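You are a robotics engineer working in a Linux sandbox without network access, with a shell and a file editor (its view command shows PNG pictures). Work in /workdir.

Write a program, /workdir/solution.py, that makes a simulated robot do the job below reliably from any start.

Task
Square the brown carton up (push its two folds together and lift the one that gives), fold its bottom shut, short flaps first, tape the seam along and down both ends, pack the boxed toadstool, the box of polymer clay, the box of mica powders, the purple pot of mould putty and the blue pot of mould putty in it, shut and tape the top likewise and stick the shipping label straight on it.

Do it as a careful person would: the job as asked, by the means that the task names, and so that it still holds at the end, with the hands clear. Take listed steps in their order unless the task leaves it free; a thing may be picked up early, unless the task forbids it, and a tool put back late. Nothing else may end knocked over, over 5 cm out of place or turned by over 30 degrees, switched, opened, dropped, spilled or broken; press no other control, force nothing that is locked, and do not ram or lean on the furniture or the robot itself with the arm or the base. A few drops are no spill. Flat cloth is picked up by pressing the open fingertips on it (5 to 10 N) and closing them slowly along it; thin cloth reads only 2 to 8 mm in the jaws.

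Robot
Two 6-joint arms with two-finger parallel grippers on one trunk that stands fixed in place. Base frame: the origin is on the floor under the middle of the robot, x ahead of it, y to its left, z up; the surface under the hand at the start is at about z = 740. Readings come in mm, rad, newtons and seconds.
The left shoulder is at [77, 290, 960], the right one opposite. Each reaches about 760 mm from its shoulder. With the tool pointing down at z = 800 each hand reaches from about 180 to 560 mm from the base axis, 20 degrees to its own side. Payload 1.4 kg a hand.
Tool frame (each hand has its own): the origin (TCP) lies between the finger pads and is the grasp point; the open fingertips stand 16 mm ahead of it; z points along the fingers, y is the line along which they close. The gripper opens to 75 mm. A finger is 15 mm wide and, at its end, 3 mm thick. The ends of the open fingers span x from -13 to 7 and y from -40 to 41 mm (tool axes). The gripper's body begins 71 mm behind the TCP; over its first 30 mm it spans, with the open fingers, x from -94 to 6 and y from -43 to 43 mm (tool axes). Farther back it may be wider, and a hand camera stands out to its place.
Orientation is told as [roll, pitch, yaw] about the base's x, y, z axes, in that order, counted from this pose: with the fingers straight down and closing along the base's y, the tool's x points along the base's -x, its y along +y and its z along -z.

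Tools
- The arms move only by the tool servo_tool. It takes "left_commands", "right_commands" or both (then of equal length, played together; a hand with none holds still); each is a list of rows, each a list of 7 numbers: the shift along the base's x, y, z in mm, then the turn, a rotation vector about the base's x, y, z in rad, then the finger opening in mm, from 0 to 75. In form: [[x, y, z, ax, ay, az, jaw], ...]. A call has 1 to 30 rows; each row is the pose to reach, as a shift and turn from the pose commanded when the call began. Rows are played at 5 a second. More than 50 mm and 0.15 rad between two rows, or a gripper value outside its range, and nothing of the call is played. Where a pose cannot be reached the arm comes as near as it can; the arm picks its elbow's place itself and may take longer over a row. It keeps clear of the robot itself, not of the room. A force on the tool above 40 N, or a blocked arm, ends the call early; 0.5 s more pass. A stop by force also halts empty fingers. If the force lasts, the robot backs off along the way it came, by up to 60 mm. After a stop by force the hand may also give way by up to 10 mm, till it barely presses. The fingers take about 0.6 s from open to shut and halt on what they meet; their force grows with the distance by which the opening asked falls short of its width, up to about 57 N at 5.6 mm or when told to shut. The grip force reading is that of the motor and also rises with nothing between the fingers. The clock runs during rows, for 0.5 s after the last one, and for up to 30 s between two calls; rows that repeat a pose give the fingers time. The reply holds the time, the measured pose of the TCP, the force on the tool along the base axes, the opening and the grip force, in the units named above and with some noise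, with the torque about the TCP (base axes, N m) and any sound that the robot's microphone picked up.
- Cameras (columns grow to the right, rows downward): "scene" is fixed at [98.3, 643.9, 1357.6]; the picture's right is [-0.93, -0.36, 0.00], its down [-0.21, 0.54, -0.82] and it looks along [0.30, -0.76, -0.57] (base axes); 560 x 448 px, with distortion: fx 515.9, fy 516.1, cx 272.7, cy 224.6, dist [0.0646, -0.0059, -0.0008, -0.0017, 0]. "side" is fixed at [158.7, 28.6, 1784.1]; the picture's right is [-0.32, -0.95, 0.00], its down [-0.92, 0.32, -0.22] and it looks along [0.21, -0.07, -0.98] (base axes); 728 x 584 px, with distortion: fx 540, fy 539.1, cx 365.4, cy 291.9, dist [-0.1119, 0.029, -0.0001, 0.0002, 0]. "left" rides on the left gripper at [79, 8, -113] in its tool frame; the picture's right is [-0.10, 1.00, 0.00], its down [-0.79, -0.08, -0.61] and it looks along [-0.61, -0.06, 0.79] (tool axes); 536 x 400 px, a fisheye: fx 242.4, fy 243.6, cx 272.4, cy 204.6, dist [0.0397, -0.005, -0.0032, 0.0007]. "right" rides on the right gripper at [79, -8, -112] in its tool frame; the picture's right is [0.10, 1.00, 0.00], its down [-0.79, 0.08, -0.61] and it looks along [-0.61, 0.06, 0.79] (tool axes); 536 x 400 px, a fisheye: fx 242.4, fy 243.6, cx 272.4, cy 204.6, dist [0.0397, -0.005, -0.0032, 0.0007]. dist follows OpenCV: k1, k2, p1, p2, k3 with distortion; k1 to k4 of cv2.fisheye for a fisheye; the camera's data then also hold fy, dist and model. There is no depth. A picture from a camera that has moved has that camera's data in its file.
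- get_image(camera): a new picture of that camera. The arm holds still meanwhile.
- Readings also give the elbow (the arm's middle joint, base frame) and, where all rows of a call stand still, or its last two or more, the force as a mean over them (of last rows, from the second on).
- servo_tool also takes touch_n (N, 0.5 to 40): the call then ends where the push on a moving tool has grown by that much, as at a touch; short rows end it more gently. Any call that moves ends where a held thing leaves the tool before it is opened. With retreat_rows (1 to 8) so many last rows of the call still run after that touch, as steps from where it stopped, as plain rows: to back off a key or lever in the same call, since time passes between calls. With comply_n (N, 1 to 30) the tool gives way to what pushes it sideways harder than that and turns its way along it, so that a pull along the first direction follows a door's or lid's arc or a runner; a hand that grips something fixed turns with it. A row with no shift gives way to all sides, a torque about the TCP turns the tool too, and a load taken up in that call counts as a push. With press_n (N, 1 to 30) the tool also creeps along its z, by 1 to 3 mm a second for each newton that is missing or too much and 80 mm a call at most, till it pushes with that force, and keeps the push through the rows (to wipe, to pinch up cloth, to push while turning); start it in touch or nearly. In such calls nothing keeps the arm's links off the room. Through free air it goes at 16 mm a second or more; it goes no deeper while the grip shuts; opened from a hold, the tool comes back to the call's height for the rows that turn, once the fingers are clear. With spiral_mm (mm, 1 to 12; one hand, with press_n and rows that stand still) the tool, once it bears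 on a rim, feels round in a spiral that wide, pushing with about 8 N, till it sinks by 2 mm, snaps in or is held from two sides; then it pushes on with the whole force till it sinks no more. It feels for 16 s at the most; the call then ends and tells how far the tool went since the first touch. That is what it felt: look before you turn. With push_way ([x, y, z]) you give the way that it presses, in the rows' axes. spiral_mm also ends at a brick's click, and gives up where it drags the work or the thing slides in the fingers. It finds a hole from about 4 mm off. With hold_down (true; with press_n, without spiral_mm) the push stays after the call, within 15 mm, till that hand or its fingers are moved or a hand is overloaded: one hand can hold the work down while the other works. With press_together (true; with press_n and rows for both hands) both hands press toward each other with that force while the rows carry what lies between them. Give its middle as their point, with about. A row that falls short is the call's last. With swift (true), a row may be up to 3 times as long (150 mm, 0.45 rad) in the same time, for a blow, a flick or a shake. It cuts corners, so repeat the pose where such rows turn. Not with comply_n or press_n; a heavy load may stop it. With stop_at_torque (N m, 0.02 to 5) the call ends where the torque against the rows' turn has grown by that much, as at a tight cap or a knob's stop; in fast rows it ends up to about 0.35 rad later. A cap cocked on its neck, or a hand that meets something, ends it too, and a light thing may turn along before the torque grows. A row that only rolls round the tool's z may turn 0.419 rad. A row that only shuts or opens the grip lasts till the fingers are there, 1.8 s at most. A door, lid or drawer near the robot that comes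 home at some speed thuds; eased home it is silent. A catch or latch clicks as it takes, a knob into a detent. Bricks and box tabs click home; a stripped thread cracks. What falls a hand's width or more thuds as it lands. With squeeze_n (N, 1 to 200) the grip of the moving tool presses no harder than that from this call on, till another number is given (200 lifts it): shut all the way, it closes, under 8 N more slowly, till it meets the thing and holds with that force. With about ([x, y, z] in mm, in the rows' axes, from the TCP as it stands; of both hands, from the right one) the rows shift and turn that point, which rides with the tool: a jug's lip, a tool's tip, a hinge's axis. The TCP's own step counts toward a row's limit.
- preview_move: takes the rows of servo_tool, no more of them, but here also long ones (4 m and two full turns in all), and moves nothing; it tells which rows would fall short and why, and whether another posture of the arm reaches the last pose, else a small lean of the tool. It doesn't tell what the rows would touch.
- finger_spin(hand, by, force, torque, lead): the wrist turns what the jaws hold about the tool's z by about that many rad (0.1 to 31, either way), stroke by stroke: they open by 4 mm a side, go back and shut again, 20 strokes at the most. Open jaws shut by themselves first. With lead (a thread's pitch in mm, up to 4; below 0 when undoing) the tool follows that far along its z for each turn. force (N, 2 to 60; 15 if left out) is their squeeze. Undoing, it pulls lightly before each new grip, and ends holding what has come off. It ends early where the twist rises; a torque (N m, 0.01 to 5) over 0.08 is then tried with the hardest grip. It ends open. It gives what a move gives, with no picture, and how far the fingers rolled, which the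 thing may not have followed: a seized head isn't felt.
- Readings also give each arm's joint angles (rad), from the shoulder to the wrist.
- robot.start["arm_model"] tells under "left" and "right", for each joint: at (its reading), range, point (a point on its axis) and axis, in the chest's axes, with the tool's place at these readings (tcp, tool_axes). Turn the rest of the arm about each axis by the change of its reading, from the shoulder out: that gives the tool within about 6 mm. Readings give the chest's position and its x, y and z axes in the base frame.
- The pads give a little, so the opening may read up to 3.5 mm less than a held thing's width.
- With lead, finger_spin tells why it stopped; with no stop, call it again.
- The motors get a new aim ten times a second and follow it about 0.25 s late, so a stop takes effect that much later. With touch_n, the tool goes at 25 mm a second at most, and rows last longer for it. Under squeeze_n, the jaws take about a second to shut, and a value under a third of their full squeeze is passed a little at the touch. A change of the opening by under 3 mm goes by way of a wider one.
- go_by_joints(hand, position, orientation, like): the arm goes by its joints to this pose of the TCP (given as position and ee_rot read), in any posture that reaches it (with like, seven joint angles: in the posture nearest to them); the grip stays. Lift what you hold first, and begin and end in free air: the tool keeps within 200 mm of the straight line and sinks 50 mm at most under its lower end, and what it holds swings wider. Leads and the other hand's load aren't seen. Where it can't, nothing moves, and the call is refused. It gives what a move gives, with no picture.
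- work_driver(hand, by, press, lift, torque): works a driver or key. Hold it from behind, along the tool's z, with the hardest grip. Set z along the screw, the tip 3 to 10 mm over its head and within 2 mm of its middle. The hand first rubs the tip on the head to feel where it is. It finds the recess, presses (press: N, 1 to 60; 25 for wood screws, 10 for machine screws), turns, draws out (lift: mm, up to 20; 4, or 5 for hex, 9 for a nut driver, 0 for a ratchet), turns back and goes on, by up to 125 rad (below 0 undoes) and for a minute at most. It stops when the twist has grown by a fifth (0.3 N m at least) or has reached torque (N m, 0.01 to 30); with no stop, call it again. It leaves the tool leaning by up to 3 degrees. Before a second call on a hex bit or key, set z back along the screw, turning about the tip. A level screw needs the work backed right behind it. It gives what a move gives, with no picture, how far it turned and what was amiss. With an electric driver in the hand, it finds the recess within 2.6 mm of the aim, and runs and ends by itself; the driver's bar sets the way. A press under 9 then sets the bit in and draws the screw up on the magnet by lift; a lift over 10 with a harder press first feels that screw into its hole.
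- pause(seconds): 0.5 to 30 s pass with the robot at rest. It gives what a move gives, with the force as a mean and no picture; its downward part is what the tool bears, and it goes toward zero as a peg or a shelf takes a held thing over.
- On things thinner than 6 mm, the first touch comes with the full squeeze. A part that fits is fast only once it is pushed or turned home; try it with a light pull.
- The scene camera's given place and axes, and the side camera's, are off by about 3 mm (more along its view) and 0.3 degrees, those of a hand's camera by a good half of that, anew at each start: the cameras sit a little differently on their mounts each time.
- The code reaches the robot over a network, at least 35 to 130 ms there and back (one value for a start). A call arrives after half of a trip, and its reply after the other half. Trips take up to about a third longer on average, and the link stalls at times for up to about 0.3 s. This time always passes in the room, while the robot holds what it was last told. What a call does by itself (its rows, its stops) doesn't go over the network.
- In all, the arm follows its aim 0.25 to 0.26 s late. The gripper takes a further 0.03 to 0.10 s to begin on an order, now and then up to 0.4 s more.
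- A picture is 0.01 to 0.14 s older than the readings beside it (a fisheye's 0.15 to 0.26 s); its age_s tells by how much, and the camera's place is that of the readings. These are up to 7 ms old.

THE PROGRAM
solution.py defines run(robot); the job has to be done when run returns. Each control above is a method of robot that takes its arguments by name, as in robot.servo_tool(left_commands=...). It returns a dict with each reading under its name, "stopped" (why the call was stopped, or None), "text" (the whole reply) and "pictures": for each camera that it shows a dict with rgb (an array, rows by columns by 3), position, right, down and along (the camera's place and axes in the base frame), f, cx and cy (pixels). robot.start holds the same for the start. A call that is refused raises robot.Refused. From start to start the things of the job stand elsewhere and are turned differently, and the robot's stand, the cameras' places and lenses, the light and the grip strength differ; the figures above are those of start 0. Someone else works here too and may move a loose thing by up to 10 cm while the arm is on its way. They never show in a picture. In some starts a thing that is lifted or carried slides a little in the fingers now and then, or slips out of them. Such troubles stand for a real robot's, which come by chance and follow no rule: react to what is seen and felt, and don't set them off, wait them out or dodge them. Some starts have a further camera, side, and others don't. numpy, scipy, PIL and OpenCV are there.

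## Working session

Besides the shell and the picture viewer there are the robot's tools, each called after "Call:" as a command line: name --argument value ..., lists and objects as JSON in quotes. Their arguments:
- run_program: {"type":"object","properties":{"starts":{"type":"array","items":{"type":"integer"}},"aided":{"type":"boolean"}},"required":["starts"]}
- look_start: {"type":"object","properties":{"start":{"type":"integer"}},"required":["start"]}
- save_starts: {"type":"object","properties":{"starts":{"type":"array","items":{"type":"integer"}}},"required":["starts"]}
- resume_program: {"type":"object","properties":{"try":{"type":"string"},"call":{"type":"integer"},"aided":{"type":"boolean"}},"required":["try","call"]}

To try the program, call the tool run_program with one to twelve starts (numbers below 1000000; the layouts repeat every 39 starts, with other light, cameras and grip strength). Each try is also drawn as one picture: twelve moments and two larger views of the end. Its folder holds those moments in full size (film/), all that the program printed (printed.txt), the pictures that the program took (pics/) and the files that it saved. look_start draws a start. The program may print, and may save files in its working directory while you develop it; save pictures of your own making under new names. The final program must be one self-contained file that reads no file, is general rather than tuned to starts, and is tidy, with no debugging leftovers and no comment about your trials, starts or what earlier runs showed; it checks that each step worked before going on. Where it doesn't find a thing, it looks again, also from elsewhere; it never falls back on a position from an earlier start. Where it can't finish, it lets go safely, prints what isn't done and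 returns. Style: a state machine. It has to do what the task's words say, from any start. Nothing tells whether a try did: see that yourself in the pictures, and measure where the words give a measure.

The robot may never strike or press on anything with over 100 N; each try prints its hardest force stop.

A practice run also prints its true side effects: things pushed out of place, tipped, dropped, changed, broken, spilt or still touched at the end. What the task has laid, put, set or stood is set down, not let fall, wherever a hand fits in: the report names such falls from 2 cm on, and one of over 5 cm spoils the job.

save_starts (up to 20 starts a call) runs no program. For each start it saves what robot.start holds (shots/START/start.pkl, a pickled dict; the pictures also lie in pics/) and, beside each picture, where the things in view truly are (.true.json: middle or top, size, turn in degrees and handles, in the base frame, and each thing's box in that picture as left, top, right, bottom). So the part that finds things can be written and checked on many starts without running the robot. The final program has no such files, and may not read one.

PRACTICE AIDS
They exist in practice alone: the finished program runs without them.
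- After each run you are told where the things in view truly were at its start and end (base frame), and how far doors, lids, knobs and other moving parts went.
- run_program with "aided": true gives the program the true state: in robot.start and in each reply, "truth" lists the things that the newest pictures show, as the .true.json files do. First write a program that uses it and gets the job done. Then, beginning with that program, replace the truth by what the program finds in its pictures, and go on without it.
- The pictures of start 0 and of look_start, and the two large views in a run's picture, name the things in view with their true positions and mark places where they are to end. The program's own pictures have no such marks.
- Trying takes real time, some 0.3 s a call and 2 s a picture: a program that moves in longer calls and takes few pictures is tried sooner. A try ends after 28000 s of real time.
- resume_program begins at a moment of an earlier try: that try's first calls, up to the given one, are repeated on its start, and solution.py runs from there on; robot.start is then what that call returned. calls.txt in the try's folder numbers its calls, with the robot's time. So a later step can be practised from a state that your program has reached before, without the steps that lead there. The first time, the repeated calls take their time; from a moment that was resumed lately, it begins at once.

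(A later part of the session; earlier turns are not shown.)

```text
truly, at the start (base frame, mm): brown carton middle [339.0, -84.0, 742.0], turned -87.0 degrees; boxed toadstool middle [521.0, 201.0, 761.0], turned -177.0 degrees; brown carton inside top [294.0, -86.0, 818.0], turned -87.0 degrees; box of polymer clay middle [518.0, 92.0, 757.0], turned 33.0 degrees; box of mica powders middle [399.0, 116.0, 756.0], turned -131.0 degrees; pot of mould putty middle [261.0, 119.0, 761.0], turned 108.0 degrees; pot of mould putty middle [298.0, 228.0, 761.0], turned 175.0 degrees; shipping label middle [607.0, -277.0, 815.0], turned -96.0 degrees; brown carton left bottom flap middle [252.0, -58.0, 748.0], turned to 0.0 degrees (shut 90.0, open 0.0); brown carton front bottom flap middle [250.0, -88.0, 742.0], turned to 0.0 degrees (shut 90.0, open 0.0); brown carton left wall middle [337.0, -54.0, 748.0], turned to 2.0 degrees (shut 90.0, open 0.0); brown carton back bottom flap middle [256.0, -238.0, 751.0], turned to 0.0 degrees (shut 90.0, open 0.0); brown carton back wall middle [345.0, -234.0, 751.0], turned to 178.0 degrees (shut 90.0, open 0.0); brown carton left top flap middle [422.0, -50.0, 748.0], turned to 0.0 degrees (shut 90.0, open 0.0); brown carton front top flap middle [427.0, -80.0, 742.0], turned to 0.0 degrees (shut 90.0, open 0.0); brown carton back top flap middle [434.0, -230.0, 751.0], turned to 0.0 degrees (shut 90.0, open 0.0)
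truly, at the end (base frame, mm): brown carton middle [487.0, -43.0, 792.0], turned -46.0 degrees; shipping label middle [456.0, -75.0, 845.0], turned -136.0 degrees; brown carton right top flap middle [481.0, -148.0, 839.0], turned to 89.8 degrees (shut 90.0, open 0.0); brown carton back top flap middle [407.0, -127.0, 843.0], turned to 89.9 degrees (shut 90.0, open 0.0); brown carton right wall middle [508.0, -174.0, 792.0], turned to 88.3 degrees (shut 90.0, open 0.0); brown carton front top flap middle [459.0, -69.0, 843.0], turned to 90.2 degrees (shut 90.0, open 0.0); brown carton back wall middle [380.0, -153.0, 792.0], turned to 91.7 degrees (shut 90.0, open 0.0); brown carton left top flap middle [386.0, -48.0, 839.0], turned to 89.8 degrees (shut 90.0, open 0.0); brown carton left wall middle [358.0, -22.0, 792.0], turned to 88.3 degrees (shut 90.0, open 0.0); label feeder middle [633.0, -280.0, 777.0], turned -96.0 degrees; red tape gun middle [386.0, -423.0, 769.0], turned -12.0 degrees; leaflet middle [746.0, 60.0, 873.0], turned -92.0 degrees
truly, parts that move: brown carton left bottom flap turns from 90 (shut) to 0 (open) degrees: 0 at the start, 0 to 153.5 on the way, 89.7 at the end; brown carton front bottom flap turns from 90 (shut) to 0 (open) degrees: 0 at the start, -2.8 to 90.3 on the way, 90 at the end; brown carton left wall turns from 90 (shut) to 0 (open) degrees: 2 at the start, 2 to 135 on the way, 88.3 at the end; brown carton back bottom flap turns from 90 (shut) to 0 (open) degrees: 0 at the start, -20.3 to 90.3 on the way, 90 at the end; brown carton back wall turns from 90 (shut) to 0 (open) degrees: 178 at the start, 45 to 178 on the way, 91.7 at the end; brown carton left top flap turns from 90 (shut) to 0 (open) degrees: 0 at the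 start, -14.1 to 130 on the way, 89.8 at the end; brown carton front top flap turns from 90 (shut) to 0 (open) degrees: 0 at the start, -10.6 to 90.3 on the way, 90.2 at the end; brown carton back top flap turns from 90 (shut) to 0 (open) degrees: 0 at the start, -4.4 to 90.3 on the way, 89.9 at the end
pack: the purple pot of mould putty has moved
pack: the blue pot of mould putty has moved
The job is done.

start 390037: the program ran to its end; ended at 1742 s after 961 calls; force stops 0; side effects: none; picture: runs/095_start390037/film.png
truly, at the start (base frame, mm): brown carton middle [388.0, -24.0, 742.0], turned -107.0 degrees; boxed toadstool middle [393.0, 159.0, 761.0], turned 10.0 degrees; brown carton inside top [346.0, -10.0, 818.0], turned -107.0 degrees; box of polymer clay middle [522.0, 190.0, 757.0], turned -19.0 degrees; box of mica powders middle [357.0, 257.0, 756.0], turned 104.0 degrees; pot of mould putty middle [459.0, 280.0, 761.0], turned -147.0 degrees; pot of mould putty middle [268.0, 270.0, 761.0], turned 69.0 degrees; shipping label middle [681.0, -325.0, 815.0], turned -66.0 degrees; brown carton front bottom flap middle [303.0, 3.0, 742.0], turned to 0.0 degrees (shut 90.0, open 0.0); brown carton left bottom flap middle [316.0, 30.0, 748.0], turned to 0.0 degrees (shut 90.0, open 0.0); brown carton back bottom flap middle [258.0, -140.0, 751.0], turned to 0.0 degrees (shut 90.0, open 0.0); brown carton left wall middle [397.0, 5.0, 748.0], turned to 2.0 degrees (shut 90.0, open 0.0); brown carton right bottom flap middle [253.0, -170.0, 744.0], turned to -0.0 degrees (shut 90.0, open 0.0); brown carton back wall middle [343.0, -167.0, 751.0], turned to 178.0 degrees (shut 90.0, open 0.0); brown carton right wall middle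 [334.0, -196.0, 744.0], turned to 2.0 degrees (shut 90.0, open 0.0); brown carton left top flap middle [478.0, -21.0, 748.0], turned to 0.0 degrees (shut 90.0, open 0.0)
truly, at the end (base frame, mm): brown carton middle [476.0, -49.0, 792.0], turned -44.0 degrees; shipping label middle [448.0, -84.0, 845.0], turned 47.0 degrees; brown carton front top flap middle [450.0, -77.0, 843.0], turned to 90.2 degrees (shut 90.0, open 0.0); brown carton left top flap middle [376.0, -58.0, 839.0], turned to 89.8 degrees (shut 90.0, open 0.0); red tape gun middle [434.0, -434.0, 769.0], turned 11.0 degrees; brown carton back top flap middle [400.0, -135.0, 843.0], turned to 89.8 degrees (shut 90.0, open 0.0); brown carton left wall middle [348.0, -32.0, 792.0], turned to 88.4 degrees (shut 90.0, open 0.0); brown carton right top flap middle [474.0, -154.0, 839.0], turned to 89.8 degrees (shut 90.0, open 0.0); brown carton right wall middle [502.0, -180.0, 792.0], turned to 88.4 degrees (shut 90.0, open 0.0); brown carton back wall middle [373.0, -163.0, 792.0], turned to 91.6 degrees (shut 90.0, open 0.0); label feeder middle [705.0, -314.0, 777.0], turned -66.0 degrees; leaflet middle [736.0, 64.0, 873.0], turned -84.0 degrees; short wall middle [495.0, -725.0, 785.0], turned -90.0 degrees; short wall middle [537.0, -725.0, 785.0], turned -90.0 degrees; long wall middle [579.0, -725.0, 785.0], turned -90.0 degrees; wall rack middle [558.0, -725.0, 750.0], turned -90.0 degrees
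truly, parts that move: brown carton front bottom flap turns from 90 (shut) to 0 (open) degrees: 0 at the start, -3.6 to 90.3 on the way, 90 at the end; brown carton left bottom flap turns from 90 (shut) to 0 (open) degrees: 0 at the start, 0 to 148.9 on the way, 89.7 at the end; brown carton back bottom flap turns from 90 (shut) to 0 (open) degrees: 0 at the start, -18.5 to 90.3 on the way, 90 at the end; brown carton left wall turns from 90 (shut) to 0 (open) degrees: 2 at the start, 2 to 135 on the way, 88.4 at the end; brown carton right bottom flap turns from 90 (shut) to 0 (open) degrees: -0 at the start, -1.5 to 128.8 on the way, 89.7 at the end; brown carton back wall turns from 90 (shut) to 0 (open) degrees: 178 at the start, 45 to 178 on the way, 91.6 at the end; brown carton right wall turns from 90 (shut) to 0 (open) degrees: 2 at the start, 2 to 135 on the way, 88.4 at the end; brown carton left top flap turns from 90 (shut) to 0 (open) degrees: 0 at the start, -12.5 to 130.1 on the way, 89.8 at the end
pack: the box of mica powders has moved
The job is done.

start 390038: the program ran to its end; ended at 1617 s after 880 calls; force stops 0; side effects: none; picture: runs/095_start390038/film.png
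truly, at the start (base frame, mm): brown carton middle [526.0, -71.0, 742.0], turned -95.0 degrees; boxed toadstool middle [508.0, 116.0, 761.0], turned 151.0 degrees; brown carton inside top [481.0, -67.0, 818.0], turned -95.0 degrees; box of polymer clay middle [475.0, 208.0, 757.0], turned 16.0 degrees; box of mica powders middle [635.0, 101.0, 756.0], turned -147.0 degrees; pot of mould putty middle [391.0, 101.0, 761.0], turned -74.0 degrees; pot of mould putty middle [376.0, 202.0, 761.0], turned 2.0 degrees; shipping label middle [693.0, -297.0, 815.0], turned -75.0 degrees; brown carton back bottom flap middle [425.0, -213.0, 751.0], turned to 0.0 degrees (shut 90.0, open 0.0); brown carton front bottom flap middle [437.0, -63.0, 742.0], turned to 0.0 degrees (shut 90.0, open 0.0); brown carton left bottom flap middle [443.0, -34.0, 748.0], turned to 0.0 degrees (shut 90.0, open 0.0); brown carton right bottom flap middle [426.0, -243.0, 744.0], turned to -0.0 degrees (shut 90.0, open 0.0); brown carton back wall middle [513.0, -220.0, 751.0], turned to 178.0 degrees (shut 90.0, open 0.0); brown carton left wall middle [528.0, -41.0, 748.0], turned to 2.0 degrees (shut 90.0, open 0.0); brown carton right wall middle [511.0, -250.0, 744.0], turned to 2.0 degrees (shut 90.0, open 0.0); red tape gun middle [465.0, -400.0, 769.0], turned 3.0 degrees
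truly, at the end (base frame, mm): brown carton middle [534.0, -13.0, 792.0], turned -38.0 degrees; shipping label middle [507.0, -48.0, 845.0], turned -130.0 degrees; brown carton front top flap middle [511.0, -43.0, 843.0], turned to 90.2 degrees (shut 90.0, open 0.0); brown carton left top flap middle [435.0, -31.0, 839.0], turned to 89.9 degrees (shut 90.0, open 0.0); red tape gun middle [465.0, -402.0, 769.0], turned 2.0 degrees; brown carton left wall middle [405.0, -9.0, 792.0], turned to 88.1 degrees (shut 90.0, open 0.0); brown carton back top flap middle [466.0, -107.0, 843.0], turned to 89.9 degrees (shut 90.0, open 0.0); brown carton right top flap middle [542.0, -118.0, 839.0], turned to 89.9 degrees (shut 90.0, open 0.0); brown carton back wall middle [443.0, -136.0, 792.0], turned to 91.9 degrees (shut 90.0, open 0.0); brown carton right wall middle [572.0, -141.0, 792.0], turned to 88.1 degrees (shut 90.0, open 0.0); label feeder middle [718.0, -290.0, 777.0], turned -75.0 degrees; leaflet middle [818.0, 33.0, 873.0], turned -90.0 degrees
truly, parts that move: brown carton back bottom flap turns from 90 (shut) to 0 (open) degrees: 0 at the start, -17 to 90.3 on the way, 90 at the end; brown carton front bottom flap turns from 90 (shut) to 0 (open) degrees: 0 at the start, -2.5 to 90.3 on the way, 90 at the end; brown carton left bottom flap turns from 90 (shut) to 0 (open) degrees: 0 at the start, 0 to 153.2 on the way, 89.7 at the end; brown carton right bottom flap turns from 90 (shut) to 0 (open) degrees: -0 at the start, -0 to 141.1 on the way, 89.7 at the end; brown carton back wall turns from 90 (shut) to 0 (open) degrees: 178 at the start, 45 to 178 on the way, 91.9 at the end; brown carton left wall turns from 90 (shut) to 0 (open) degrees: 2 at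 the start, 2 to 135 on the way, 88.1 at the end; brown carton right wall turns from 90 (shut) to 0 (open) degrees: 2 at the start, 2 to 135 on the way, 88.1 at the end; brown carton right top flap turns from 90 (shut) to 0 (open) degrees: -0 at the start, -7.4 to 130.1 on the way, 89.9 at the end
The job is done.
```

View /workdir/runs/095_start390030/film.png

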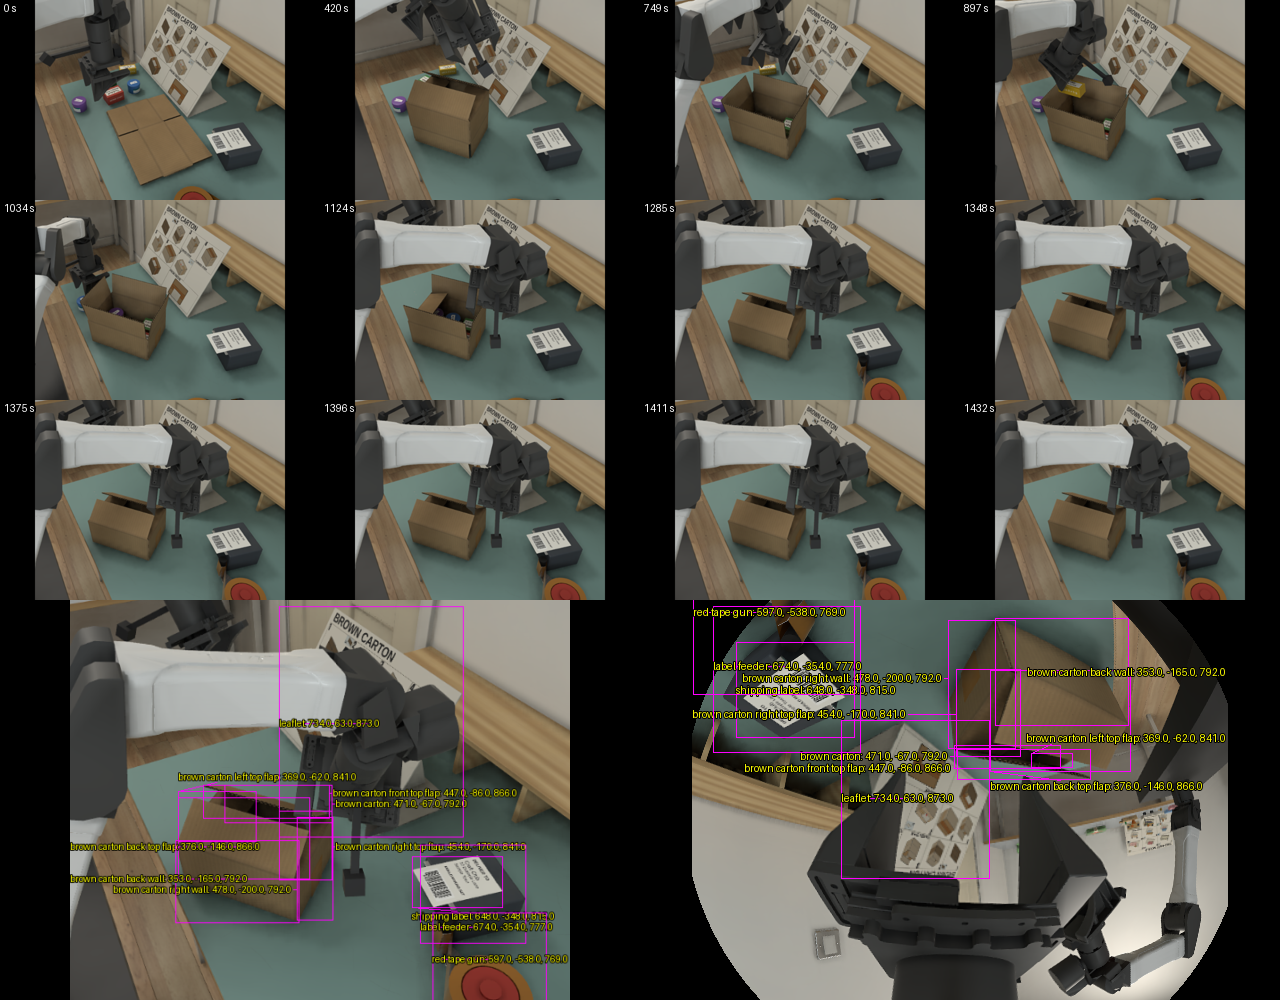

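```bash
cd /workdir; cp solution.py old/solution_v14_clean.py; sed -n 1203,1540p solution.py
```

```text
def likeness(choices, R):
    """1 for the same orientation, 0 for a quarter turn away."""
    return (np.einsum("nij,ij->n", choices, R) - 1) / 2


def firmness(choices):
    """How well a hand can press down: best with the wrist right above the fingertips."""
    return -2 * norm((choices @ unit(Chain.WRIST - TIP))[:, :2])


def tour(start, postures, count):
    """So many postures that differ most from each other, in an order that makes a short way."""
    chosen = [start]
    for _ in range(count):
        chosen.append(postures[norm((postures[:, None] - chosen) / (postures.std(0) + 1e-6)).min(1).argmax()])
    q = chosen.pop(0)
    while chosen:
        q = chosen.pop(norm(chosen - q).argmin())
        yield q


def pushing(force):
    """A waypoint that only changes the push."""
    return None, None, None, force


def jaws(width):
    """Waypoints that give the fingers time to reach an opening."""
    return [(None, None, width)] * 5


def check_grip(arm, name, least, most):
    if not least <= arm.width <= most:
        raise Trouble(f"the {arm.side} hand has no hold of the {name}")


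class Job:
    """The state machine. Each state is a method that returns the next one."""

    def __init__(self, robot):
        self.rig = Rig(robot)
        self.left, self.right = self.rig.arms
        self.eyes = Eyes(self.rig)
        self.table = self.leaflet = self.printer = self.carton = self.gun = self.gun_home = self.label = None
        self.items, self.fallen, self.contents, self.doubted, self.slots, self.site = [], set(), {}, {}, None, None
        self.parked, self.taped, self.smoothed, self.visits = False, set(), False, Counter()

    def run(self):
        state, berths = self.survey, Counter()
        while state:
            self.visits[state.__name__] += 1
            if self.visits[state.__name__] > VISITS.get(state.__name__, 9):
                state = self.give_up
            self.left.berth = self.right.berth = berths[state]
            try:
                state = state()
            except Exception as trouble:
                berths[state] += 12 * isinstance(trouble, Crowded)
                print(f"{state.__name__}: {trouble}")
                state = self.recover
        print("Not done: " + ", ".join(self.undone()) if self.undone() else "The job is done.")

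    def undone(self):
        steps = {"squaring the carton": isinstance(self.carton, Carton),
                 "shutting and taping the bottom": BOTTOM_UP in self.taped,
                 **{f"packing the {item.name}": item.name in self.contents for item in GOODS},
                 "shutting and taping the top": UPRIGHT in self.taped, "sticking the label on": self.smoothed,
                 "putting the tape gun back": not self.gun_home or self.gun.close_to(self.gun_home)}
        return [step for step, done in steps.items() if not done]

    # ------------------------------------------------------------ after a mishap

    def first_time(self, mishap):
        """Some mishaps are worth one new attempt, and are put up with after that."""
        self.visits[mishap] += 1
        return self.visits[mishap] == 1

    def let_go(self):
        """Ends all pushes, frees the hands, and puts back what they carry; only the label stays in the fingers."""
        self.rig.wait(0.5)
        for arm in self.rig.arms:
            arm.steer(PAD)
            arm.rest_where_it_is()
            if isinstance(arm.load.thing, (Gun, Item)) and arm.width < 8:
                held = arm.held()
                self.note(replace(arm.load.thing, x=held.x, y=held.y, heading=bearing(held.axes[:, 0])))
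                self.fallen.add(held.name)
                arm.load = Load()
        self.rig.move({arm: jaws(0 if arm.load.thing else min(75, arm.width + 10)) for arm in self.rig.arms})
        for arm in self.rig.arms:
            with suppress(Trouble):
                self.back_off(arm)
        self.rig.resync()
        for arm in self.rig.arms:
            if isinstance(arm.load.thing, (Gun, Item)):
                self.stand_back(self.rig.other(arm))
                self.lay(arm, arm.load.thing)

    def back_off(self, arm):
        """Moves a hand a little, the way that frees it best."""
        ways = unit(np.vstack([Z, -arm.R[:, 2], ANY_WAY[:80, 2] + 0.6 * Z]))
        q = arm.angles(arm.p + ways[:, None] * vec(10, 25, 50)[:, None], arm.R)
        centres, radii = arm.balls(q)
        gap = np.minimum(gaps(centres, radii, self.obstacles()), gaps_between(centres, radii, *self.rig.other(arm).balls()) - 30)
        score = np.minimum(gap, 15).sum(-1) + 300 * np.minimum(arm.slack(q), 0)
        self.rig.move({arm: [(arm.p + 50 * ways[score.sum(-1).argmax()],)]}, speed=50)

    def recover(self):
        """Lets go and finds everything anew. What has slipped over the carton may have fallen beside it."""
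        self.let_go()
        if not self.slots:
            return self.survey
        self.carton = self.find(self.carton)
        views = self.eyes.look(*self.rig.arms)
        for thing in (self.gun, *self.items):
            with suppress(Trouble):
                found = self.see(thing, views) or self.find(thing)
                self.parked = self.parked and (thing is not self.gun or found.close_to(thing))
                self.note(found)
        for item in self.packed:
            if item.name in self.fallen:
                with suppress(Trouble):
                    found = self.find(replace(item, level=TABLE))
                    if gaps(found.origin + 15 * Z, 0, self.around()) > 10:
                        self.note(found)
        self.fallen.clear()
        return self.inspect

    def give_up(self):
        for step in (self.let_go, self.return_gun, self.finish):
            with suppress(Exception):
                if self.slots:
                    step()

    def finish(self):
        self.stand_back(*self.rig.arms)

    # ------------------------------------------------------------ planning

    def things(self, but=None):
        """What stands on the table besides the carton."""
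        absent = None, but, self.left.load.thing, self.right.load.thing
        return [thing for thing in (self.leaflet, self.printer, self.gun, *self.items) if thing not in absent]

    def note(self, thing):
        """Keeps in mind where the gun or an item is."""
        if isinstance(thing, Gun):
            self.gun = thing
            return
        self.items = [item for item in self.items if item.name != thing.name]
        self.contents.pop(thing.name, None)
        if self.carton.roll == UPRIGHT and gaps(thing.origin + 10 * Z, 0, self.carton.body()) < 0:
            self.contents[thing.name] = thing, self.carton
        else:
            self.items.append(thing)

    @property
    def packed(self):
        return [item.riding(carton, self.carton) for item, carton in self.contents.values()]

    def around(self, but=None):
        return [block for thing in self.things(but) for block in thing.blocks()]

    def trunk(self, margin=0):
        return [shape(DARK, centre, size + 2 * (margin + self.left.berth)) for shape, centre, size in TRUNK]

    def room(self, but=None):
        """What the arms keep clear of, the carton excepted."""
        return self.trunk() + (self.table.blocks() if self.slots else UNEXPLORED) + self.around(but)

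    def obstacles(self):
        return self.room() + (self.carton.blocks() if self.carton else [])

    def choose(self, arm, points, choices, jaw, avoid=(), touched=(), others=None, turns=np.eye(3), liking=0, but=None):
        """The tool orientation that leaves most room along a stroke."""
        score = arm.rate(np.reshape(points, (-1, 3)), turns @ choices[:, None], jaw, self.room(but) + list(avoid),
                         touched, others)
        best = (score + liking).argmax()
        if score[best] < -5:
            raise Trouble(f"the {arm.side} hand finds no posture for its work")
        return choices[best]

    def go(self, arm, p, R, jaw, speed=220):
        """Takes a hand to a pose through free air; the other arm makes way if it has nothing to do."""
        other, blocks = self.rig.other(arm), self.obstacles()
        goal = arm.angles(p, arm.eased(p, R))
        if arm.slack(goal) < -0.08:
            raise Trouble(f"the {arm.side} hand cannot reach {p.round()}")
        route = arm.route(goal, max(jaw, arm.width), blocks, other.balls())
        if other.idle and (not route or gaps_between(*arm.balls(np.linspace(arm.aim, goal, 6)[1:]), *other.balls()).min() < 50):
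            arm.idle = False
            self.go(other, *other.aside, 75)
            route = arm.route(goal, max(jaw, arm.width), blocks, other.balls())
        if not route:
            raise Trouble(f"the {arm.side} arm finds no free way")
        self.rig.follow(arm, route, jaw, speed)

    def vantages(self, arm, target, nearest, farthest):
        """Poses of a hand that have room and show a point from above, and the camera's place for each."""
        arm.steer(TIP)
        points, eyes = self.eyes.vantages(arm, target, nearest, farthest)
        able = np.flatnonzero(unit(eyes - target)[:, 2] > 0.55)
        score = arm.rate(points[able, None], ANY_WAY[able, None], 75, self.obstacles(), (), self.rig.other(arm).balls())
        able = able[score > np.clip(0.7 * score.max(), 0, 0.4)]
        if not len(able):
            p, R = arm.aside
            return p[None], R[None], p[None]
        return points[able], ANY_WAY[able], eyes[able]

    def stand_back(self, *arms, target=None, swing=0):
        """Takes hands out of the way, to where their cameras see the carton or another thing."""
        target = np.round((target or self.carton).middle / 40 + 0.3 * Z) * 40
        for arm in sorted(arms, key=lambda arm: -arm.sign * arm.p[1]):
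            points, axes, eyes = self.vantages(arm, target, 360, 460)
            cost = (norm(eyes - target - turn(Z, -arm.sign * swing) @ vec(-40, 290 * arm.sign, 290))
                    + 60 * norm(arm.angles(points, axes)[:, 4:] - (math.pi / 2, 0)) + self.eyes.hidden(target, eyes))
            best = cost.argmin()
            if norm(arm.p - points[best]) > 1:
                self.go(arm, points[best], axes[best], 0 if arm.load.thing else 75)
            arm.idle = not arm.load.thing

    def sited(self, carton):
        """The standing carton at a free place that both arms reach, with its length toward the left shoulder."""
        x, y = np.mgrid[240:580:10, -340:40:10].reshape(2, -1)
        c = np.column_stack([x, y, np.full(x.shape, TABLE + 20)])
        to_left, to_right = ((arm.base - c) * vec(1, 1, 0) for arm in self.rig.arms)
        t = unit(to_left)
        a, b = np.mgrid[-1:1:7j, -1:1:7j].reshape(2, -1, 1, 1)
        outline = c + a * 110 * t + b * 92 * np.cross(t, Z)
        free = gaps(outline, 0, self.around() + (self.gun_home.blocks() if self.taped else [])).min(0)
        inside = self.table.margin(outline).min(0)
        cost = (np.hypot(norm(to_left) - 545, 0.5 * (norm(to_right) - 420))
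                + 3 * np.maximum(35 - free, 0) + 10 * np.maximum(15 - free, 0) + 10 * np.maximum(12 - inside, 0))
        best = cost.argmin()
        self.site = replace(carton, x=x[best], y=y[best], heading=bearing(t[best]))
        return self.site

    # ------------------------------------------------------------ looking

    def survey(self):
        """Finds everything, and learns from pictures in many postures where the hands truly are."""
        arms = self.rig.arms
        views = []
        for ahead, aside, lean in ((330, 250, 8), (300, 400, 28)):
            for arm in arms:
                self.go(arm, vec(ahead, arm.sign * aside - 60, 1010), turn(Y, -lean) @ DOWN, 75)
            views += self.eyes.look(*arms)
        table = search(Table(250, 280), views, 200, (0,))
        flat = search(Flat(420, -150, 90), views, 280, range(-30, 31, 4), lambda p: table.margin(p) > 60)
        self.leaflet = Leaflet(*table.at(vec(470, -260, 0))[:2], level=TABLE + 30)
        for arm in arms:
            home = arm.p, arm.R
            postures = arm.angles(*self.vantages(arm, flat.at(arm.sign * 110 * X), 240, 400)[:2])
            for q in tour(arm.aim, postures, 8):
                with suppress(Trouble):
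                    self.go(arm, *arm.pose(q), 75, speed=300)
                views += self.eyes.look(arm, fixed=False)
            self.go(arm, *home, 75, speed=300)
        table, flat = fit([table, flat], views, reaches=(30, 20, 12, 6, 3), calibrate=True)[0]
        things = [search(thing, views, reach, turns, table.bears) for thing, reach, turns in (
            (Leaflet(*table.at(vec(505, -260, 0))[:2]), 70, (0,)), (Printer(600, -350), 280, range(-60, 61, 6)),
            (Gun(420, -400), 280, range(-60, 61, 6)),
            *[(replace(item, x=480, y=100), 300, (0,) if item.round else range(0, 180, 10)) for item in GOODS])]
        (table, flat, *things), support = fit([table, flat, *things], views, reaches=(20, 12, 6, 3), calibrate=True)
        things = [locate(thing.lookalikes(), views, [table, flat, *[other for other in things if other is not thing]], 0.3)
                  or isinstance(thing, Leaflet) and thing for thing in things]
        if not all(things) or support[:, 0].sum() < 0.5 * support[:, 1].sum():
            raise Trouble("not everything is to be seen")
        things = fit([table, flat, *things], views, reaches=(3, 2), calibrate=True)[0]
        for arm in arms:
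            arm.calibrate(self.eyes.cameras[arm.side].error[6:])
        self.table, self.carton, self.leaflet, self.printer, self.gun, *self.items = things
        self.slots = self.plan_slots()
        return self.inspect

    def see(self, thing, views, share=0.5, guesses=()):
        """Where a thing is, if the pictures show it about where it is expected."""
        scenery = [other for other in (self.table, self.carton, *self.things(), *self.packed) if other.name != thing.name]
        return locate([thing, *guesses], views, scenery, share)

    def find(self, thing):
        """Looks for a thing, from several places if need be."""
        for swing, reach, share in ((0, 170, 0.45), (35, 300, 0.42), (-25, 400, 0.38), (15, 400, 0.35)):
            self.stand_back(*self.rig.arms, target=thing, swing=swing)
            views = self.eyes.look(*self.rig.arms)
            found = self.see(thing, views, 0.58) or self.see(thing, views, share, [
                guess for pose, turns in thing.postures()
                for guess in search(pose, views, reach, turns, self.table.bears).lookalikes()])
            if found and norm(found.middle - thing.middle) < 45:
                return found
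            thing = found or thing
        raise Trouble(f"the {thing.name} is not to be seen")

    def confirm(self, thing, *arms, leeway=1):
        """A last look at a thing before a hand touches it. If it is hard to see, it is searched for once and then trusted."""
        found, doubted = self.see(thing, self.eyes.look(*arms), 0.35), self.doubted.pop(thing.name, None)
        if not found and doubted and doubted.close_to(thing):
            return thing
        if not found or not found.close_to(thing, leeway):
            self.doubted[thing.name] = thing
            raise Trouble(f"the {thing.name} has moved")
        return found

    def inspect(self):
        """Looks at the carton, and tells from its condition what comes next."""
        self.rig.squeeze = FULL_SQUEEZE
        if not self.parked and UPRIGHT not in self.taped:
            return self.park_gun
        carton = self.carton = self.find(self.carton)
        if carton.roll == LYING and carton.corner < 60:
            return self.square
        if carton.roll in (LYING, ON_ITS_BACK):
            return self.stand_up
        shift, angle = (45, 7) if carton.corner > 78 else (70, 22)
        astray = (norm(carton.origin - self.site.origin) > shift
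                  or cos(carton.heading - bearing(self.left.base - carton.origin)) < cos(angle))
        if astray and carton.roll not in self.taped and self.visits["place_carton"] < 7:
            return self.place_carton
        if carton.roll == UPRIGHT and self.items:
            return self.flare_flaps if self.narrow_flaps() and not self.packed and self.visits["flare_flaps"] < 6 else self.pack
        if min(carton.far, carton.near) < 76 and not self.label:
            if min(carton.far, carton.near) > 32:
                return self.press_long_flaps
            covered = min(carton.far, carton.near) > 25
            return self.fold_long_flaps if covered or min(carton.left, carton.right) > 63 else self.fold_short_flap
        self.carton = carton.shut()
        if carton.roll not in self.taped:
            return self.tape
        if carton.roll == BOTTOM_UP:
            return self.turn_over
        if not self.label:
            return self.lay_label if self.right.load.thing else self.take_label
        return self.return_gun if self.smoothed else self.smooth_label

    # ------------------------------------------------------------ the carton

    def square(self):
        """Raises the right fold while the left hand stops the other, and bends the walls past square so that they stay."""
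```

```bash
cd /workdir; sed -n 1636,1975p solution.py; sed -n 798,810p solution.py
```

```text
        return self.inspect

    def pinch_flap(self, arm, k):
        """Takes hold of an open flap's upper edge, leaning away from the other hand."""
        carton = self.carton
        p, normal = carton.on_flap(k, getattr(carton, k), 60)
        own_side, choices = arm.sign * carton.axes[:, 0], closing_along(normal, 3)
        p, choices = p + 60 * own_side * (k == NEAR), choices[choices[:, 2, 2] < -0.5]
        arm.steer(PAD)
        R = self.choose(arm, [p, p + 45 * Z], choices, 20, [carton.flap(j) for j in SIDES if j != k],
                        liking=-choices[:, :, 2] @ (own_side + 0.3 * Z))
        self.go(arm, p + 45 * Z, R, 55)
        self.confirm(carton, *self.rig.arms)
        self.rig.move({arm: [(p,), ()] + jaws(0)}, speed=50)
        check_grip(arm, "flap", 1, 6)

    def push_flap(self, arm, k, steps):
        """Folds a flap with a fingertip, which pushes harder whenever it lags; the other hand pushes back.

        A step is the flap's angle, the fingertip's place and the axes of both hands. A level push shears the carton till
        a short flap jams, so the push is kept steep, and a jam is eased by a pull outward."""
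        holder, extra, rest = self.rig.other(arm), 0.0, getattr(self.carton, k)
        for angle, p, R, other in steps:
            ahead = -self.carton.on_flap(k, np.interp(angle, (0, 30, 60, 100, 136), (-10, 20, 68, 92, 126)), 0)[1]
            push = ahead * (np.clip(0.13 * (angle - rest), 0, 4.5) + extra)
            back = push * vec(-0.7, -0.7, 0) + holder.push * Z
            self.rig.move({arm: [(p, R, None, push)], holder: [(None, other, None, back)]}, speed=50)
            if k in (LEFT, RIGHT) and 55 < angle < 110 and arm.lag() @ ahead > 12:
                out = self.carton.side(k)[1]
                self.rig.move({arm: [pushing(2.5 * out - 5 * Z), (), pushing(push)],
                               holder: [pushing(holder.push * Z - out), (), pushing(back)]})
            extra = np.clip(extra + 0.08 * arm.lag() @ ahead, -2, 4) * (angle > rest + 10)

    def fold_short_flap(self):
        """Bends a short flap in so far that it stays nearly level.

        The other hand keeps the carton square by the opposite flap or, once that is folded, by the near one."""
        carton, move = self.carton, self.rig.move
        arm, holder, k = (self.left, self.right, LEFT) if carton.left < 64 else (self.right, self.left, RIGHT)
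        held, rest = RIGHT if k == LEFT and carton.right < 15 else NEAR, getattr(carton, k)
        self.stand_back(arm)
        self.pinch_flap(holder, held)

        def tip(angle):
            bent = carton.sheared(np.interp(angle, (0, 25), (carton.corner, 89)), held).with_flap(k, angle)
            aside = np.interp(angle, (50, 100), (25, 0)) * (held == NEAR)
            return bent.on_flap(k, angle, np.interp(angle, (0, 35, 70, 136), (57, 58, 61, 56)), 6)[0] - aside * bent.across, bent

        axes = []
        for angle in (136, 75, 30, 0):
            p, bent = tip(angle)
            axes.insert(0, self.choose(arm, p, ANY_WAY, 0, (), bent.looks(), holder.balls(),
                                       liking=2 * likeness(ANY_WAY, axes[0]) if axes else 0))
        angles = np.linspace(min(rest, 40) - 22, 136, 12)
        axes = Slerp((angles[0], 55, 100, 136), Rotation.from_matrix(axes))(angles).as_matrix()
        self.go(arm, tip(angles[0])[0], axes[0], 0)
        move({holder: [pushing(-2 * Z)]})
        self.push_flap(arm, k, [(a, tip(a)[0], R, turn(Z, (tip(a)[1].corner - carton.corner) * (held == RIGHT)) @ holder.R)
                                for a, R in zip(angles[1:], axes[1:])])
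        move({arm: [(tip(a)[0], R, None, NO_PUSH) for a, R in zip(angles, axes) if a > 45][::-1], holder: [pushing(NO_PUSH)]}, speed=70)
        self.carton = tip(76)[1]
        self.stand_back(arm)
        move({holder: jaws(50) + [(holder.p + 45 * Z,)]})
        return self.inspect

    def fold_long_flaps(self):
        """Bends the long flaps down over the short ones; they spring back to the shape of a roof."""
        carton, left, right, move = self.carton, self.left, self.right, self.rig.move
        _, t, n = carton.frame()
        self.stand_back(left)
        if max(carton.far, carton.near) < 25:
            self.hold_short_flaps()

        def pinch(angle, down=0.0):
            return carton.on_flap(FAR, angle, 62)[0] + 93 * t, turn(-t, angle) @ grip, None, -down * Z

        left.steer(PAD)
        grip, choices = LEVEL, closing_along(n, 5)
        points, turns = (np.array([pinch(a)[i] for a in np.linspace(carton.far, 60, 5)]) for i in (0, 1))
        grip = self.choose(left, points, choices, 6, [carton.flap(NEAR, a) for a in (0, 20, 40, 60)], carton.body(),
                           right.balls(), turns, -0.5 * choices[:, :, 2] @ t)
        p, R, *_ = pinch(carton.far)
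        self.go(left, p - 45 * R[:, 2], R, 45)
        move({left: [(p,), ()] + jaws(0)}, speed=50)
        check_grip(left, "flap", 1, 6)
        move({left: [pinch(*step) for step in np.linspace((carton.far, 1), (60, 5), 5)[1:]]}, speed=50)
        if right.push.any():
            move({right: [(right.p + 45 * Z - 5 * n, None, None, NO_PUSH)]})
        self.carton = replace(carton, left=88, right=88, far=60)
        self.plough_near_flap()
        move({right: [pushing(-13 * Z)], left: [pinch(33), *jaws(20), (pinch(33)[0] + 40 * t,)]}, speed=50)

        def tip(k, angle, gap=5):
            return carton.on_flap(k, angle, 60, gap)[0] + 65 * t * (k == FAR)

        self.carton = replace(carton.shut(), far=max(carton.far, 32))
        left.steer(TIP)
        angles, choices = np.linspace(self.carton.far - 10, 90, 6), closing_along(n)
        R = self.choose(left, [tip(FAR, a) for a in angles], choices, 0, (), carton.body(), right.balls(), liking=-choices[:, 2, 2])
        self.go(left, tip(FAR, angles[0]) + 25 * Z, R, 0)
        self.push_flap(left, FAR, [(a, tip(FAR, a), R, None) for a in angles])
        for arm, k in ((left, FAR), (right, NEAR)):
            move({arm: [(tip(k, a, gap), None, None, NO_PUSH) for a, gap in ((85, 4), (60, 8), (52, 35))]})
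        self.carton = replace(self.carton, far=52, near=52)
        return self.inspect

    def hold_short_flaps(self):
        """Holds both short flaps level with the right hand, for only then can a long flap pass over them."""
        carton, arm = self.carton, self.right
        between = carton.frame()[0] - 32 * carton.across - 13 * Z
        arm.steer(TIP)
        R = self.choose(arm, [between, between + 45 * Z], closing_along(carton.side(LEFT)[1], 3), 75,
                        [carton.flap(FAR, a) for a in (0, 20, 40)] + [carton.flap(NEAR)])
        self.go(arm, between + 45 * Z, R, 75)
        self.confirm(carton, self.left)
        self.rig.move({arm: [(between, None, None, -3 * Z)]}, speed=40)

    def plough_near_flap(self):
        """Runs the sloping side of the right fingers over the near flap, while the left hand pushes back on the far one."""
        carton, left, right = self.carton, self.left, self.right
        top, _, n = carton.frame()
        way = [(top + out * n + up * Z, None, None, ahead * np.interp(carton.near, (10, 45), (1, 0.3)) * n - down * Z)
               for out, up, ahead, down in ((min(-112, 76 * sin(carton.near) - 102), 58, 0, 0), (-95, 58, 3, 1), (-80, 56, 6, 2),
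                                            (-60, 53, 6, 3), (-35, 48, 5, 4), (-22, 30, 4, 6), (-20, 15, 2, 8), (-20, 3, 0, 10))]
        choices = np.array([tool_axes(-Z + lean * n, x=-n) for lean in (0.2, 0.3, 0.4, 0.5)])
        right.steer(TIP)
        self.go(right, way[0][0], self.choose(right, [step[0] for step in way], choices, 0, liking=-choices[:, :, 2] @ n), 0)
        left.steer(PAD + left.R.T @ (carton.on_flap(FAR, 0, 0)[0] - left.p))
        for part in (way[1:4], way[4:]):
            self.rig.move({right: part, left: [pushing(-4 * Z - (step[3] @ n) * n) for step in part]}, speed=50)
            if right.lag() @ n > 32:
                raise Trouble("the near flap does not give")
        left.steer(PAD)

    def press_long_flaps(self):
        """Sets a fingertip of the left hand on each long flap, presses them flat and keeps them so."""
        carton, left = self.carton, self.left
        top, t, n = carton.frame()
        slopes = cos(np.clip(vec(carton.far, carton.near), 38, 53))
        height = min(60 * slopes.mean(), 64 * slopes.min())
        way = []
        for share in np.linspace(1, 0, 5):
            far, near = 77 + 2 * share - height * np.sqrt(slopes ** -2 - share ** 2)
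            way.append((top + 16 * t + (far - near) / 2 * n + (share * height + 4) * Z, None, far + near, 9.5 * (share - 1) * Z))
        left.steer(TIP)
        choices, above = closing_along(n, 3), way[0][0] + 30 * Z
        R = self.choose(left, [above, way[-1][0]], choices, 34, (), carton.body(), liking=firmness(choices))
        self.go(left, above, R, 75)
        self.confirm(carton, self.right)
        self.rig.move({left: way + jaws(way[-1][2] - 15) + jaws(way[-1][2])}, speed=35)
        self.carton = self.confirm(carton.shut(), self.right)
        if any(10 < angle < 62 for angle in (self.carton.far, self.carton.near)) or left.lag()[2] < -12:
            raise Trouble("the long flaps do not lie flat")
        self.carton = self.carton.shut()
        return self.tape

    # ------------------------------------------------------------ carrying

    def take(self, arm, thing, p, R):
        """Grips the gun or an item at a point, from above, and lifts it."""
        point, axes = (p - thing.origin) @ thing.axes, thing.axes.T @ R
        arm.steer(PAD)
        for leeway in (2.5, 1):
            self.go(arm, thing.at(point) + 55 * Z, thing.axes @ axes, min(75, thing.width + thing.leeway))
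            expected, thing = thing, self.confirm(thing, arm, leeway=leeway)
            self.note(thing)
            if thing.close_to(expected):
                break
        self.rig.squeeze = thing.squeeze
        self.rig.move({arm: [(thing.at(point), thing.axes @ axes), ()] + 2 * jaws(0)}, speed=55)
        check_grip(arm, thing.name, thing.width - 7, thing.width + 7)
        arm.carry(thing, point, axes)
        self.rig.move({arm: [(arm.p + 55 * Z,)]}, speed=60)

    def lay(self, arm, goal, p=None, R=None):
        """Sets down what a hand carries, with the grip at a point or else as it was taken."""
        move, inside = self.rig.move, goal.level > TABLE
        if p is None:
            p, R = goal.at(arm.load.point), goal.axes @ arm.load.axes
        heights = (195, 110, 50) if inside else (55,)
        arm.steer(PAD)
        self.go(arm, p + heights[0] * Z, R, 0, speed=150)
        check_grip(arm, goal.name, 8, 75)
        if inside:
            self.confirm(self.carton, self.rig.other(arm))
            before = arm.load
            if self.see_load(arm, arm) and norm(rotvec(arm.load.axes.T @ before.axes)) < 0.25:
                p = p + R @ (before.middle - arm.load.middle)
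            elif self.first_time(f"the {goal.name} has slid"):
                raise Trouble(f"the {goal.name} has slid in the fingers")
        above = [(p + height * Z, R) for height in heights]
        for path, speed in ((above, 70), ([(p,), ()], 35)):
            move({arm: path}, speed)
            if inside and arm.lag()[2] < -14 and (speed == 70 or self.first_time(f"the {goal.name} sits high")):
                move({arm: above[::-1]}, 50)
                raise Trouble(f"something is in the way of the {goal.name}")
        arm.load = Load()
        self.note(goal)
        move({arm: jaws(min(75, arm.width + (11 if inside else goal.leeway))) + [(p + 30 * Z,)]}, speed=35)
        move({arm: above[::-1]})

    # ------------------------------------------------------------ the tape gun

    def see_load(self, arm, *arms):
        """Measures how a thing has settled in the fingers; tells whether it is there."""
        load, arm.load = arm.load, arm.load._replace(balls=Load().balls)
        views = self.eyes.look(*arms)
        (p, R), arm.load = arm.pose(), load
        held = locate([arm.held()], views, [self.table, self.carton], 0.25, level=5, pitch=5, roll=5, x=5, y=5, heading=5)
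        if held:
            arm.carry(load.thing, (p - held.origin) @ held.axes, held.axes.T @ R)
        return bool(held)

    def park_gun(self):
        """Lays the gun out of the way, turned so that the wrist can take it as taping needs."""
        arm, flat = self.right, self.carton
        arm.steer(PAD)
        places = [Gun(*self.table.at(vec(ahead, -aside, 0))[:2], heading)
                  for ahead in range(80, 320, 20) for aside in (785, 810) for heading in range(0, 91, 5)]
        balls, axes = np.array([gun.at(Gun.balls[:, :3]) for gun in places]), np.array([gun.axes for gun in places])
        strokes = np.array([gun.at(Gun.GRIP + np.outer((0, 55), Z)) for gun in places])
        score = np.min([gaps(balls, Gun.balls[:, 3], self.around(self.gun) + flat.blocks()).min(-1) / 50,
                        *[arm.rate(strokes, axes[:, None] @ grip, 65, self.trunk() + self.around(self.gun)) / 0.6
                          for grip in (PLAIN_GRIP, TAPING_GRIP)]], 0)
        best = (np.minimum(score, 1) - norm(balls - self.gun.at(Gun.balls[:, :3])).mean(-1) / 1000).argmax()
        self.take(arm, self.gun, self.gun.at(Gun.GRIP), self.gun.axes @ PLAIN_GRIP)
        self.gun_home = self.gun_home or self.gun
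        self.lay_gun(places[best])
        self.parked = True
        return self.inspect

    def lay_gun(self, goal):
        self.lay(self.right, goal)
        self.gun = self.confirm(goal, self.right)

    def return_gun(self):
        gun, home = self.gun, self.gun_home
        if home and not gun.close_to(home):
            self.take(self.right, gun, gun.at(Gun.GRIP), gun.axes @ PLAIN_GRIP)
            self.lay_gun(home)
        return self.finish

    def tape(self):
        """Rolls one strip up one end, along the seam and down the other end, while the left hand steadies the carton."""
        carton, left, right, move = self.carton, self.left, self.right, self.rig.move
        top, t, n = carton.frame()
        self.take(right, self.gun, self.gun.at(Gun.GRIP), self.gun.axes @ TAPING_GRIP)
        move({right: [(right.p + 40 * Z,)]})

        def roller(along, up, ahead=0.0, down=0.0):
            tilt = np.interp(along, (-60, 95, 130, 165), (85, 41, 41, 55))
            nose = -t * cos(tilt) - Z * sin(tilt)
            axes = np.column_stack([nose, np.cross(nose, n), -n])
            return top + along * t + up * Z, axes @ right.load.axes, None, ahead * t - down * Z

        def roll(*steps, speed=30):
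            """Tells whether the roller got there and tape was heard to come off the roll."""
            self.rig.heard = ""
            move({right: [roller(*step) for step in steps], left: [pushing(-9.5 * Z - 0.4 * step[2] * t) for step in steps]}, speed)
            return "rip" in self.rig.heard and norm(right.lag()) < 18

        def passing(first, last):
            right.steer(PAD + (Gun.ROLLER - right.load.point) @ right.load.axes)
            return right.swept(roller(along, 13)[:2] for along in range(first, last + 1, 15))

        left.steer(TIP)
        middle, choices = left.p if left.push.any() else top + 16 * t + 5 * Z, closing_along(n, 3)
        R = self.choose(left, [middle, middle + 30 * Z], choices, 34, (), carton.body(), passing(-120, -60), liking=firmness(choices))
        if not left.push.any():
            self.go(left, middle + 30 * Z, R, 34)
        move({left: [(middle, R), pushing(-9.5 * Z)]}, speed=40)
        self.go(right, *roller(-150, -60)[:2], 0, speed=150)
        right.steer(PAD)
        check_grip(right, "tape gun", 8, 75)
        if not self.see_load(right, right) and self.first_time(f"the tape gun has slid at {carton.roll}"):
            raise Trouble("the tape gun has slid in the fingers")
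        right.steer(PAD + (Gun.ROLLER - right.load.point) @ right.load.axes)
        if not roll((-140, -62, 0), (-120, -62, 0), (-117, -62, 5), (-117, -62, 5), (-117, -6, 5, -0.7)):
            move({right: [roller(-165, 35)]}, speed=60)
            raise Trouble("the tape does not take")
        for climb in ([(-115, 4, 3, -0.5), (-108, 11, 1.3), (-98, 12, 0.7, 1.5)], [(-98, 16, 1.5, -0.3)] * 3, [(-98, 20, 2, -1)] * 3):
            roll(*climb, (-90, 13, 0.7, 6), (-60, 13, 0.7, 6))
            if norm(right.lag()) < 18:
                break
        move({left: [pushing(NO_PUSH), (left.p + 30 * Z + 20 * t,)]})
        beside = top + 72 * t + 60 * n + 5 * Z
        R = self.choose(left, beside, ANY_WAY, 0, (), carton.body(), passing(-60, 135), liking=-0.5 * ANY_WAY[:, 2, 2])
        self.go(left, beside + 25 * Z, R, 0)
        move({left: [(beside,), pushing(-9.5 * Z)]}, speed=50)
        along = roll((10, 13, 0.6, 6), (85, 12, 0.5, 6), (97, 12, 0.5, 5), speed=40)
        roll((102, 11, 0.5, 4), (108, 10, 0.5, 1.5))
        for urge in (0.3, 1, 2, 3):
            roll((118, 4, urge, 0.7), (120, -8, urge, 0.4 + urge / 3))
            if right.pose()[0][2] < top[2] - 3:
                break
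        depth = min(right.pose()[0][2] - top[2], -10)
        if roll((118, depth, -1, 1), (118, depth - 6, -5, 1), (118, -62, -5, 0.7)) and along:
            self.taped.add(carton.roll)
        move({right: [roller(124, -62), roller(135, -58)], left: [pushing(-9.5 * Z)]}, speed=60)
        move({left: [pushing(NO_PUSH), (left.p + 40 * Z + 30 * n,)]})
        self.go(left, *left.aside, 75)
        move({right: [roller(165, -30), roller(165, 50)]}, speed=60)
        self.lay_gun(self.gun)
        return self.inspect

    def convey(self, goal, *way):
        """Takes the carton between two fingertips on its end walls, and leads them through places (carton, across, up)."""
        start, paths = self.carton, {}
        middles = np.array([carton.origin + across * carton.frame()[2] + up * Z for carton, across, up in way])
        turns = np.array([turn(Z, carton.heading - start.heading) for carton, *_ in way])
        swept = Block(BROWN, start.origin, (217, 320, 580), turn(Z, start.heading))
        for arm in self.rig.arms:
            outs = arm.sign * turns @ start.axes[:, 0]
            tips = middles + 112 * outs
            arm.steer(TIP)
            R = self.choose(arm, tips, ANY_WAY, 0, turns=turns,
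                            liking=arm.rate(tips[:1], ANY_WAY[:, None], 0, (), [swept]) - 0.6 * ANY_WAY[:, 2, 2])
            self.go(arm, tips[0] + 23 * outs[0], R, 0)
            pushes = -4 * outs + len(self.contents) * (0.4 * Z - 0.6 * outs)
            paths[arm] = [(tips[0],), *[(p, M @ R, None, push) for p, M, push in zip(tips, turns, pushes)],
                          (), pushing(NO_PUSH), (tips[-1] + 30 * outs[-1],)]
        self.confirm(start, *self.rig.arms)
        self.carton = goal
        self.rig.move(paths, speed=30)
        return self.inspect

    def place_carton(self):
        """Brings the carton back to where the hands can work on it."""
        start, goal = self.carton, self.sited(self.carton)
        up = start.middle[2] - TABLE + 15
        return self.convey(goal, (start, 0, up), (start, 0, up + 8), (goal, 0, up + 8), (goal, 0, up))

    def turn_over(self):
        """Lifts the carton from below and beside its middle so that it rolls over, and rolls it upright on the table."""
        start = self.carton
        goal = self.sited(Carton(roll=UPRIGHT, corner=start.corner))
        return self.convey(goal, (start, -35, 85), (start, -25, 110), (start, -10, 135), *[(start, -10, 160)] * 6,
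                           (goal, -70, 160), (goal, -70, 136), (goal, -20, 130), (goal, 15, 112), (goal, 25, 88))

    # ------------------------------------------------------------ packing
class Gun(Thing):
    """The tape gun on its side. Its frame has the origin under the roll's middle, x along the handle toward the nose."""
    PARTS = [(Drum, ORANGE, (0, 0, 28.7), (108, 108, 48.5), LEVEL), (Drum, RED, (0, 0, 28.7), (75.7, 75.7, 51), LEVEL),
             (Block, RED, (-124, -27, 28), (128, 20.5, 29), LEVEL)]
    GRIP, ROLLER = vec(-92, -27, 26.7), vec(105, -60, 28)
    name, width, leeway, mass, balance = "tape gun", 22, 43, 0.45, vec(-19, -12, 29)
    balls = np.array([(105, -60, 29, 27), (65, -40, 29, 27), (0, 0, 29, 58), (-130, -27, 29, 20), (-178, -27, 29, 20)], float)

    def blocks(self):
        return self.solids(self.PARTS[::2] + [(Block, DARK, (75, -44, 29), (92, 26, 58), turn(Z, -28))])


@dataclass(eq=False)
```

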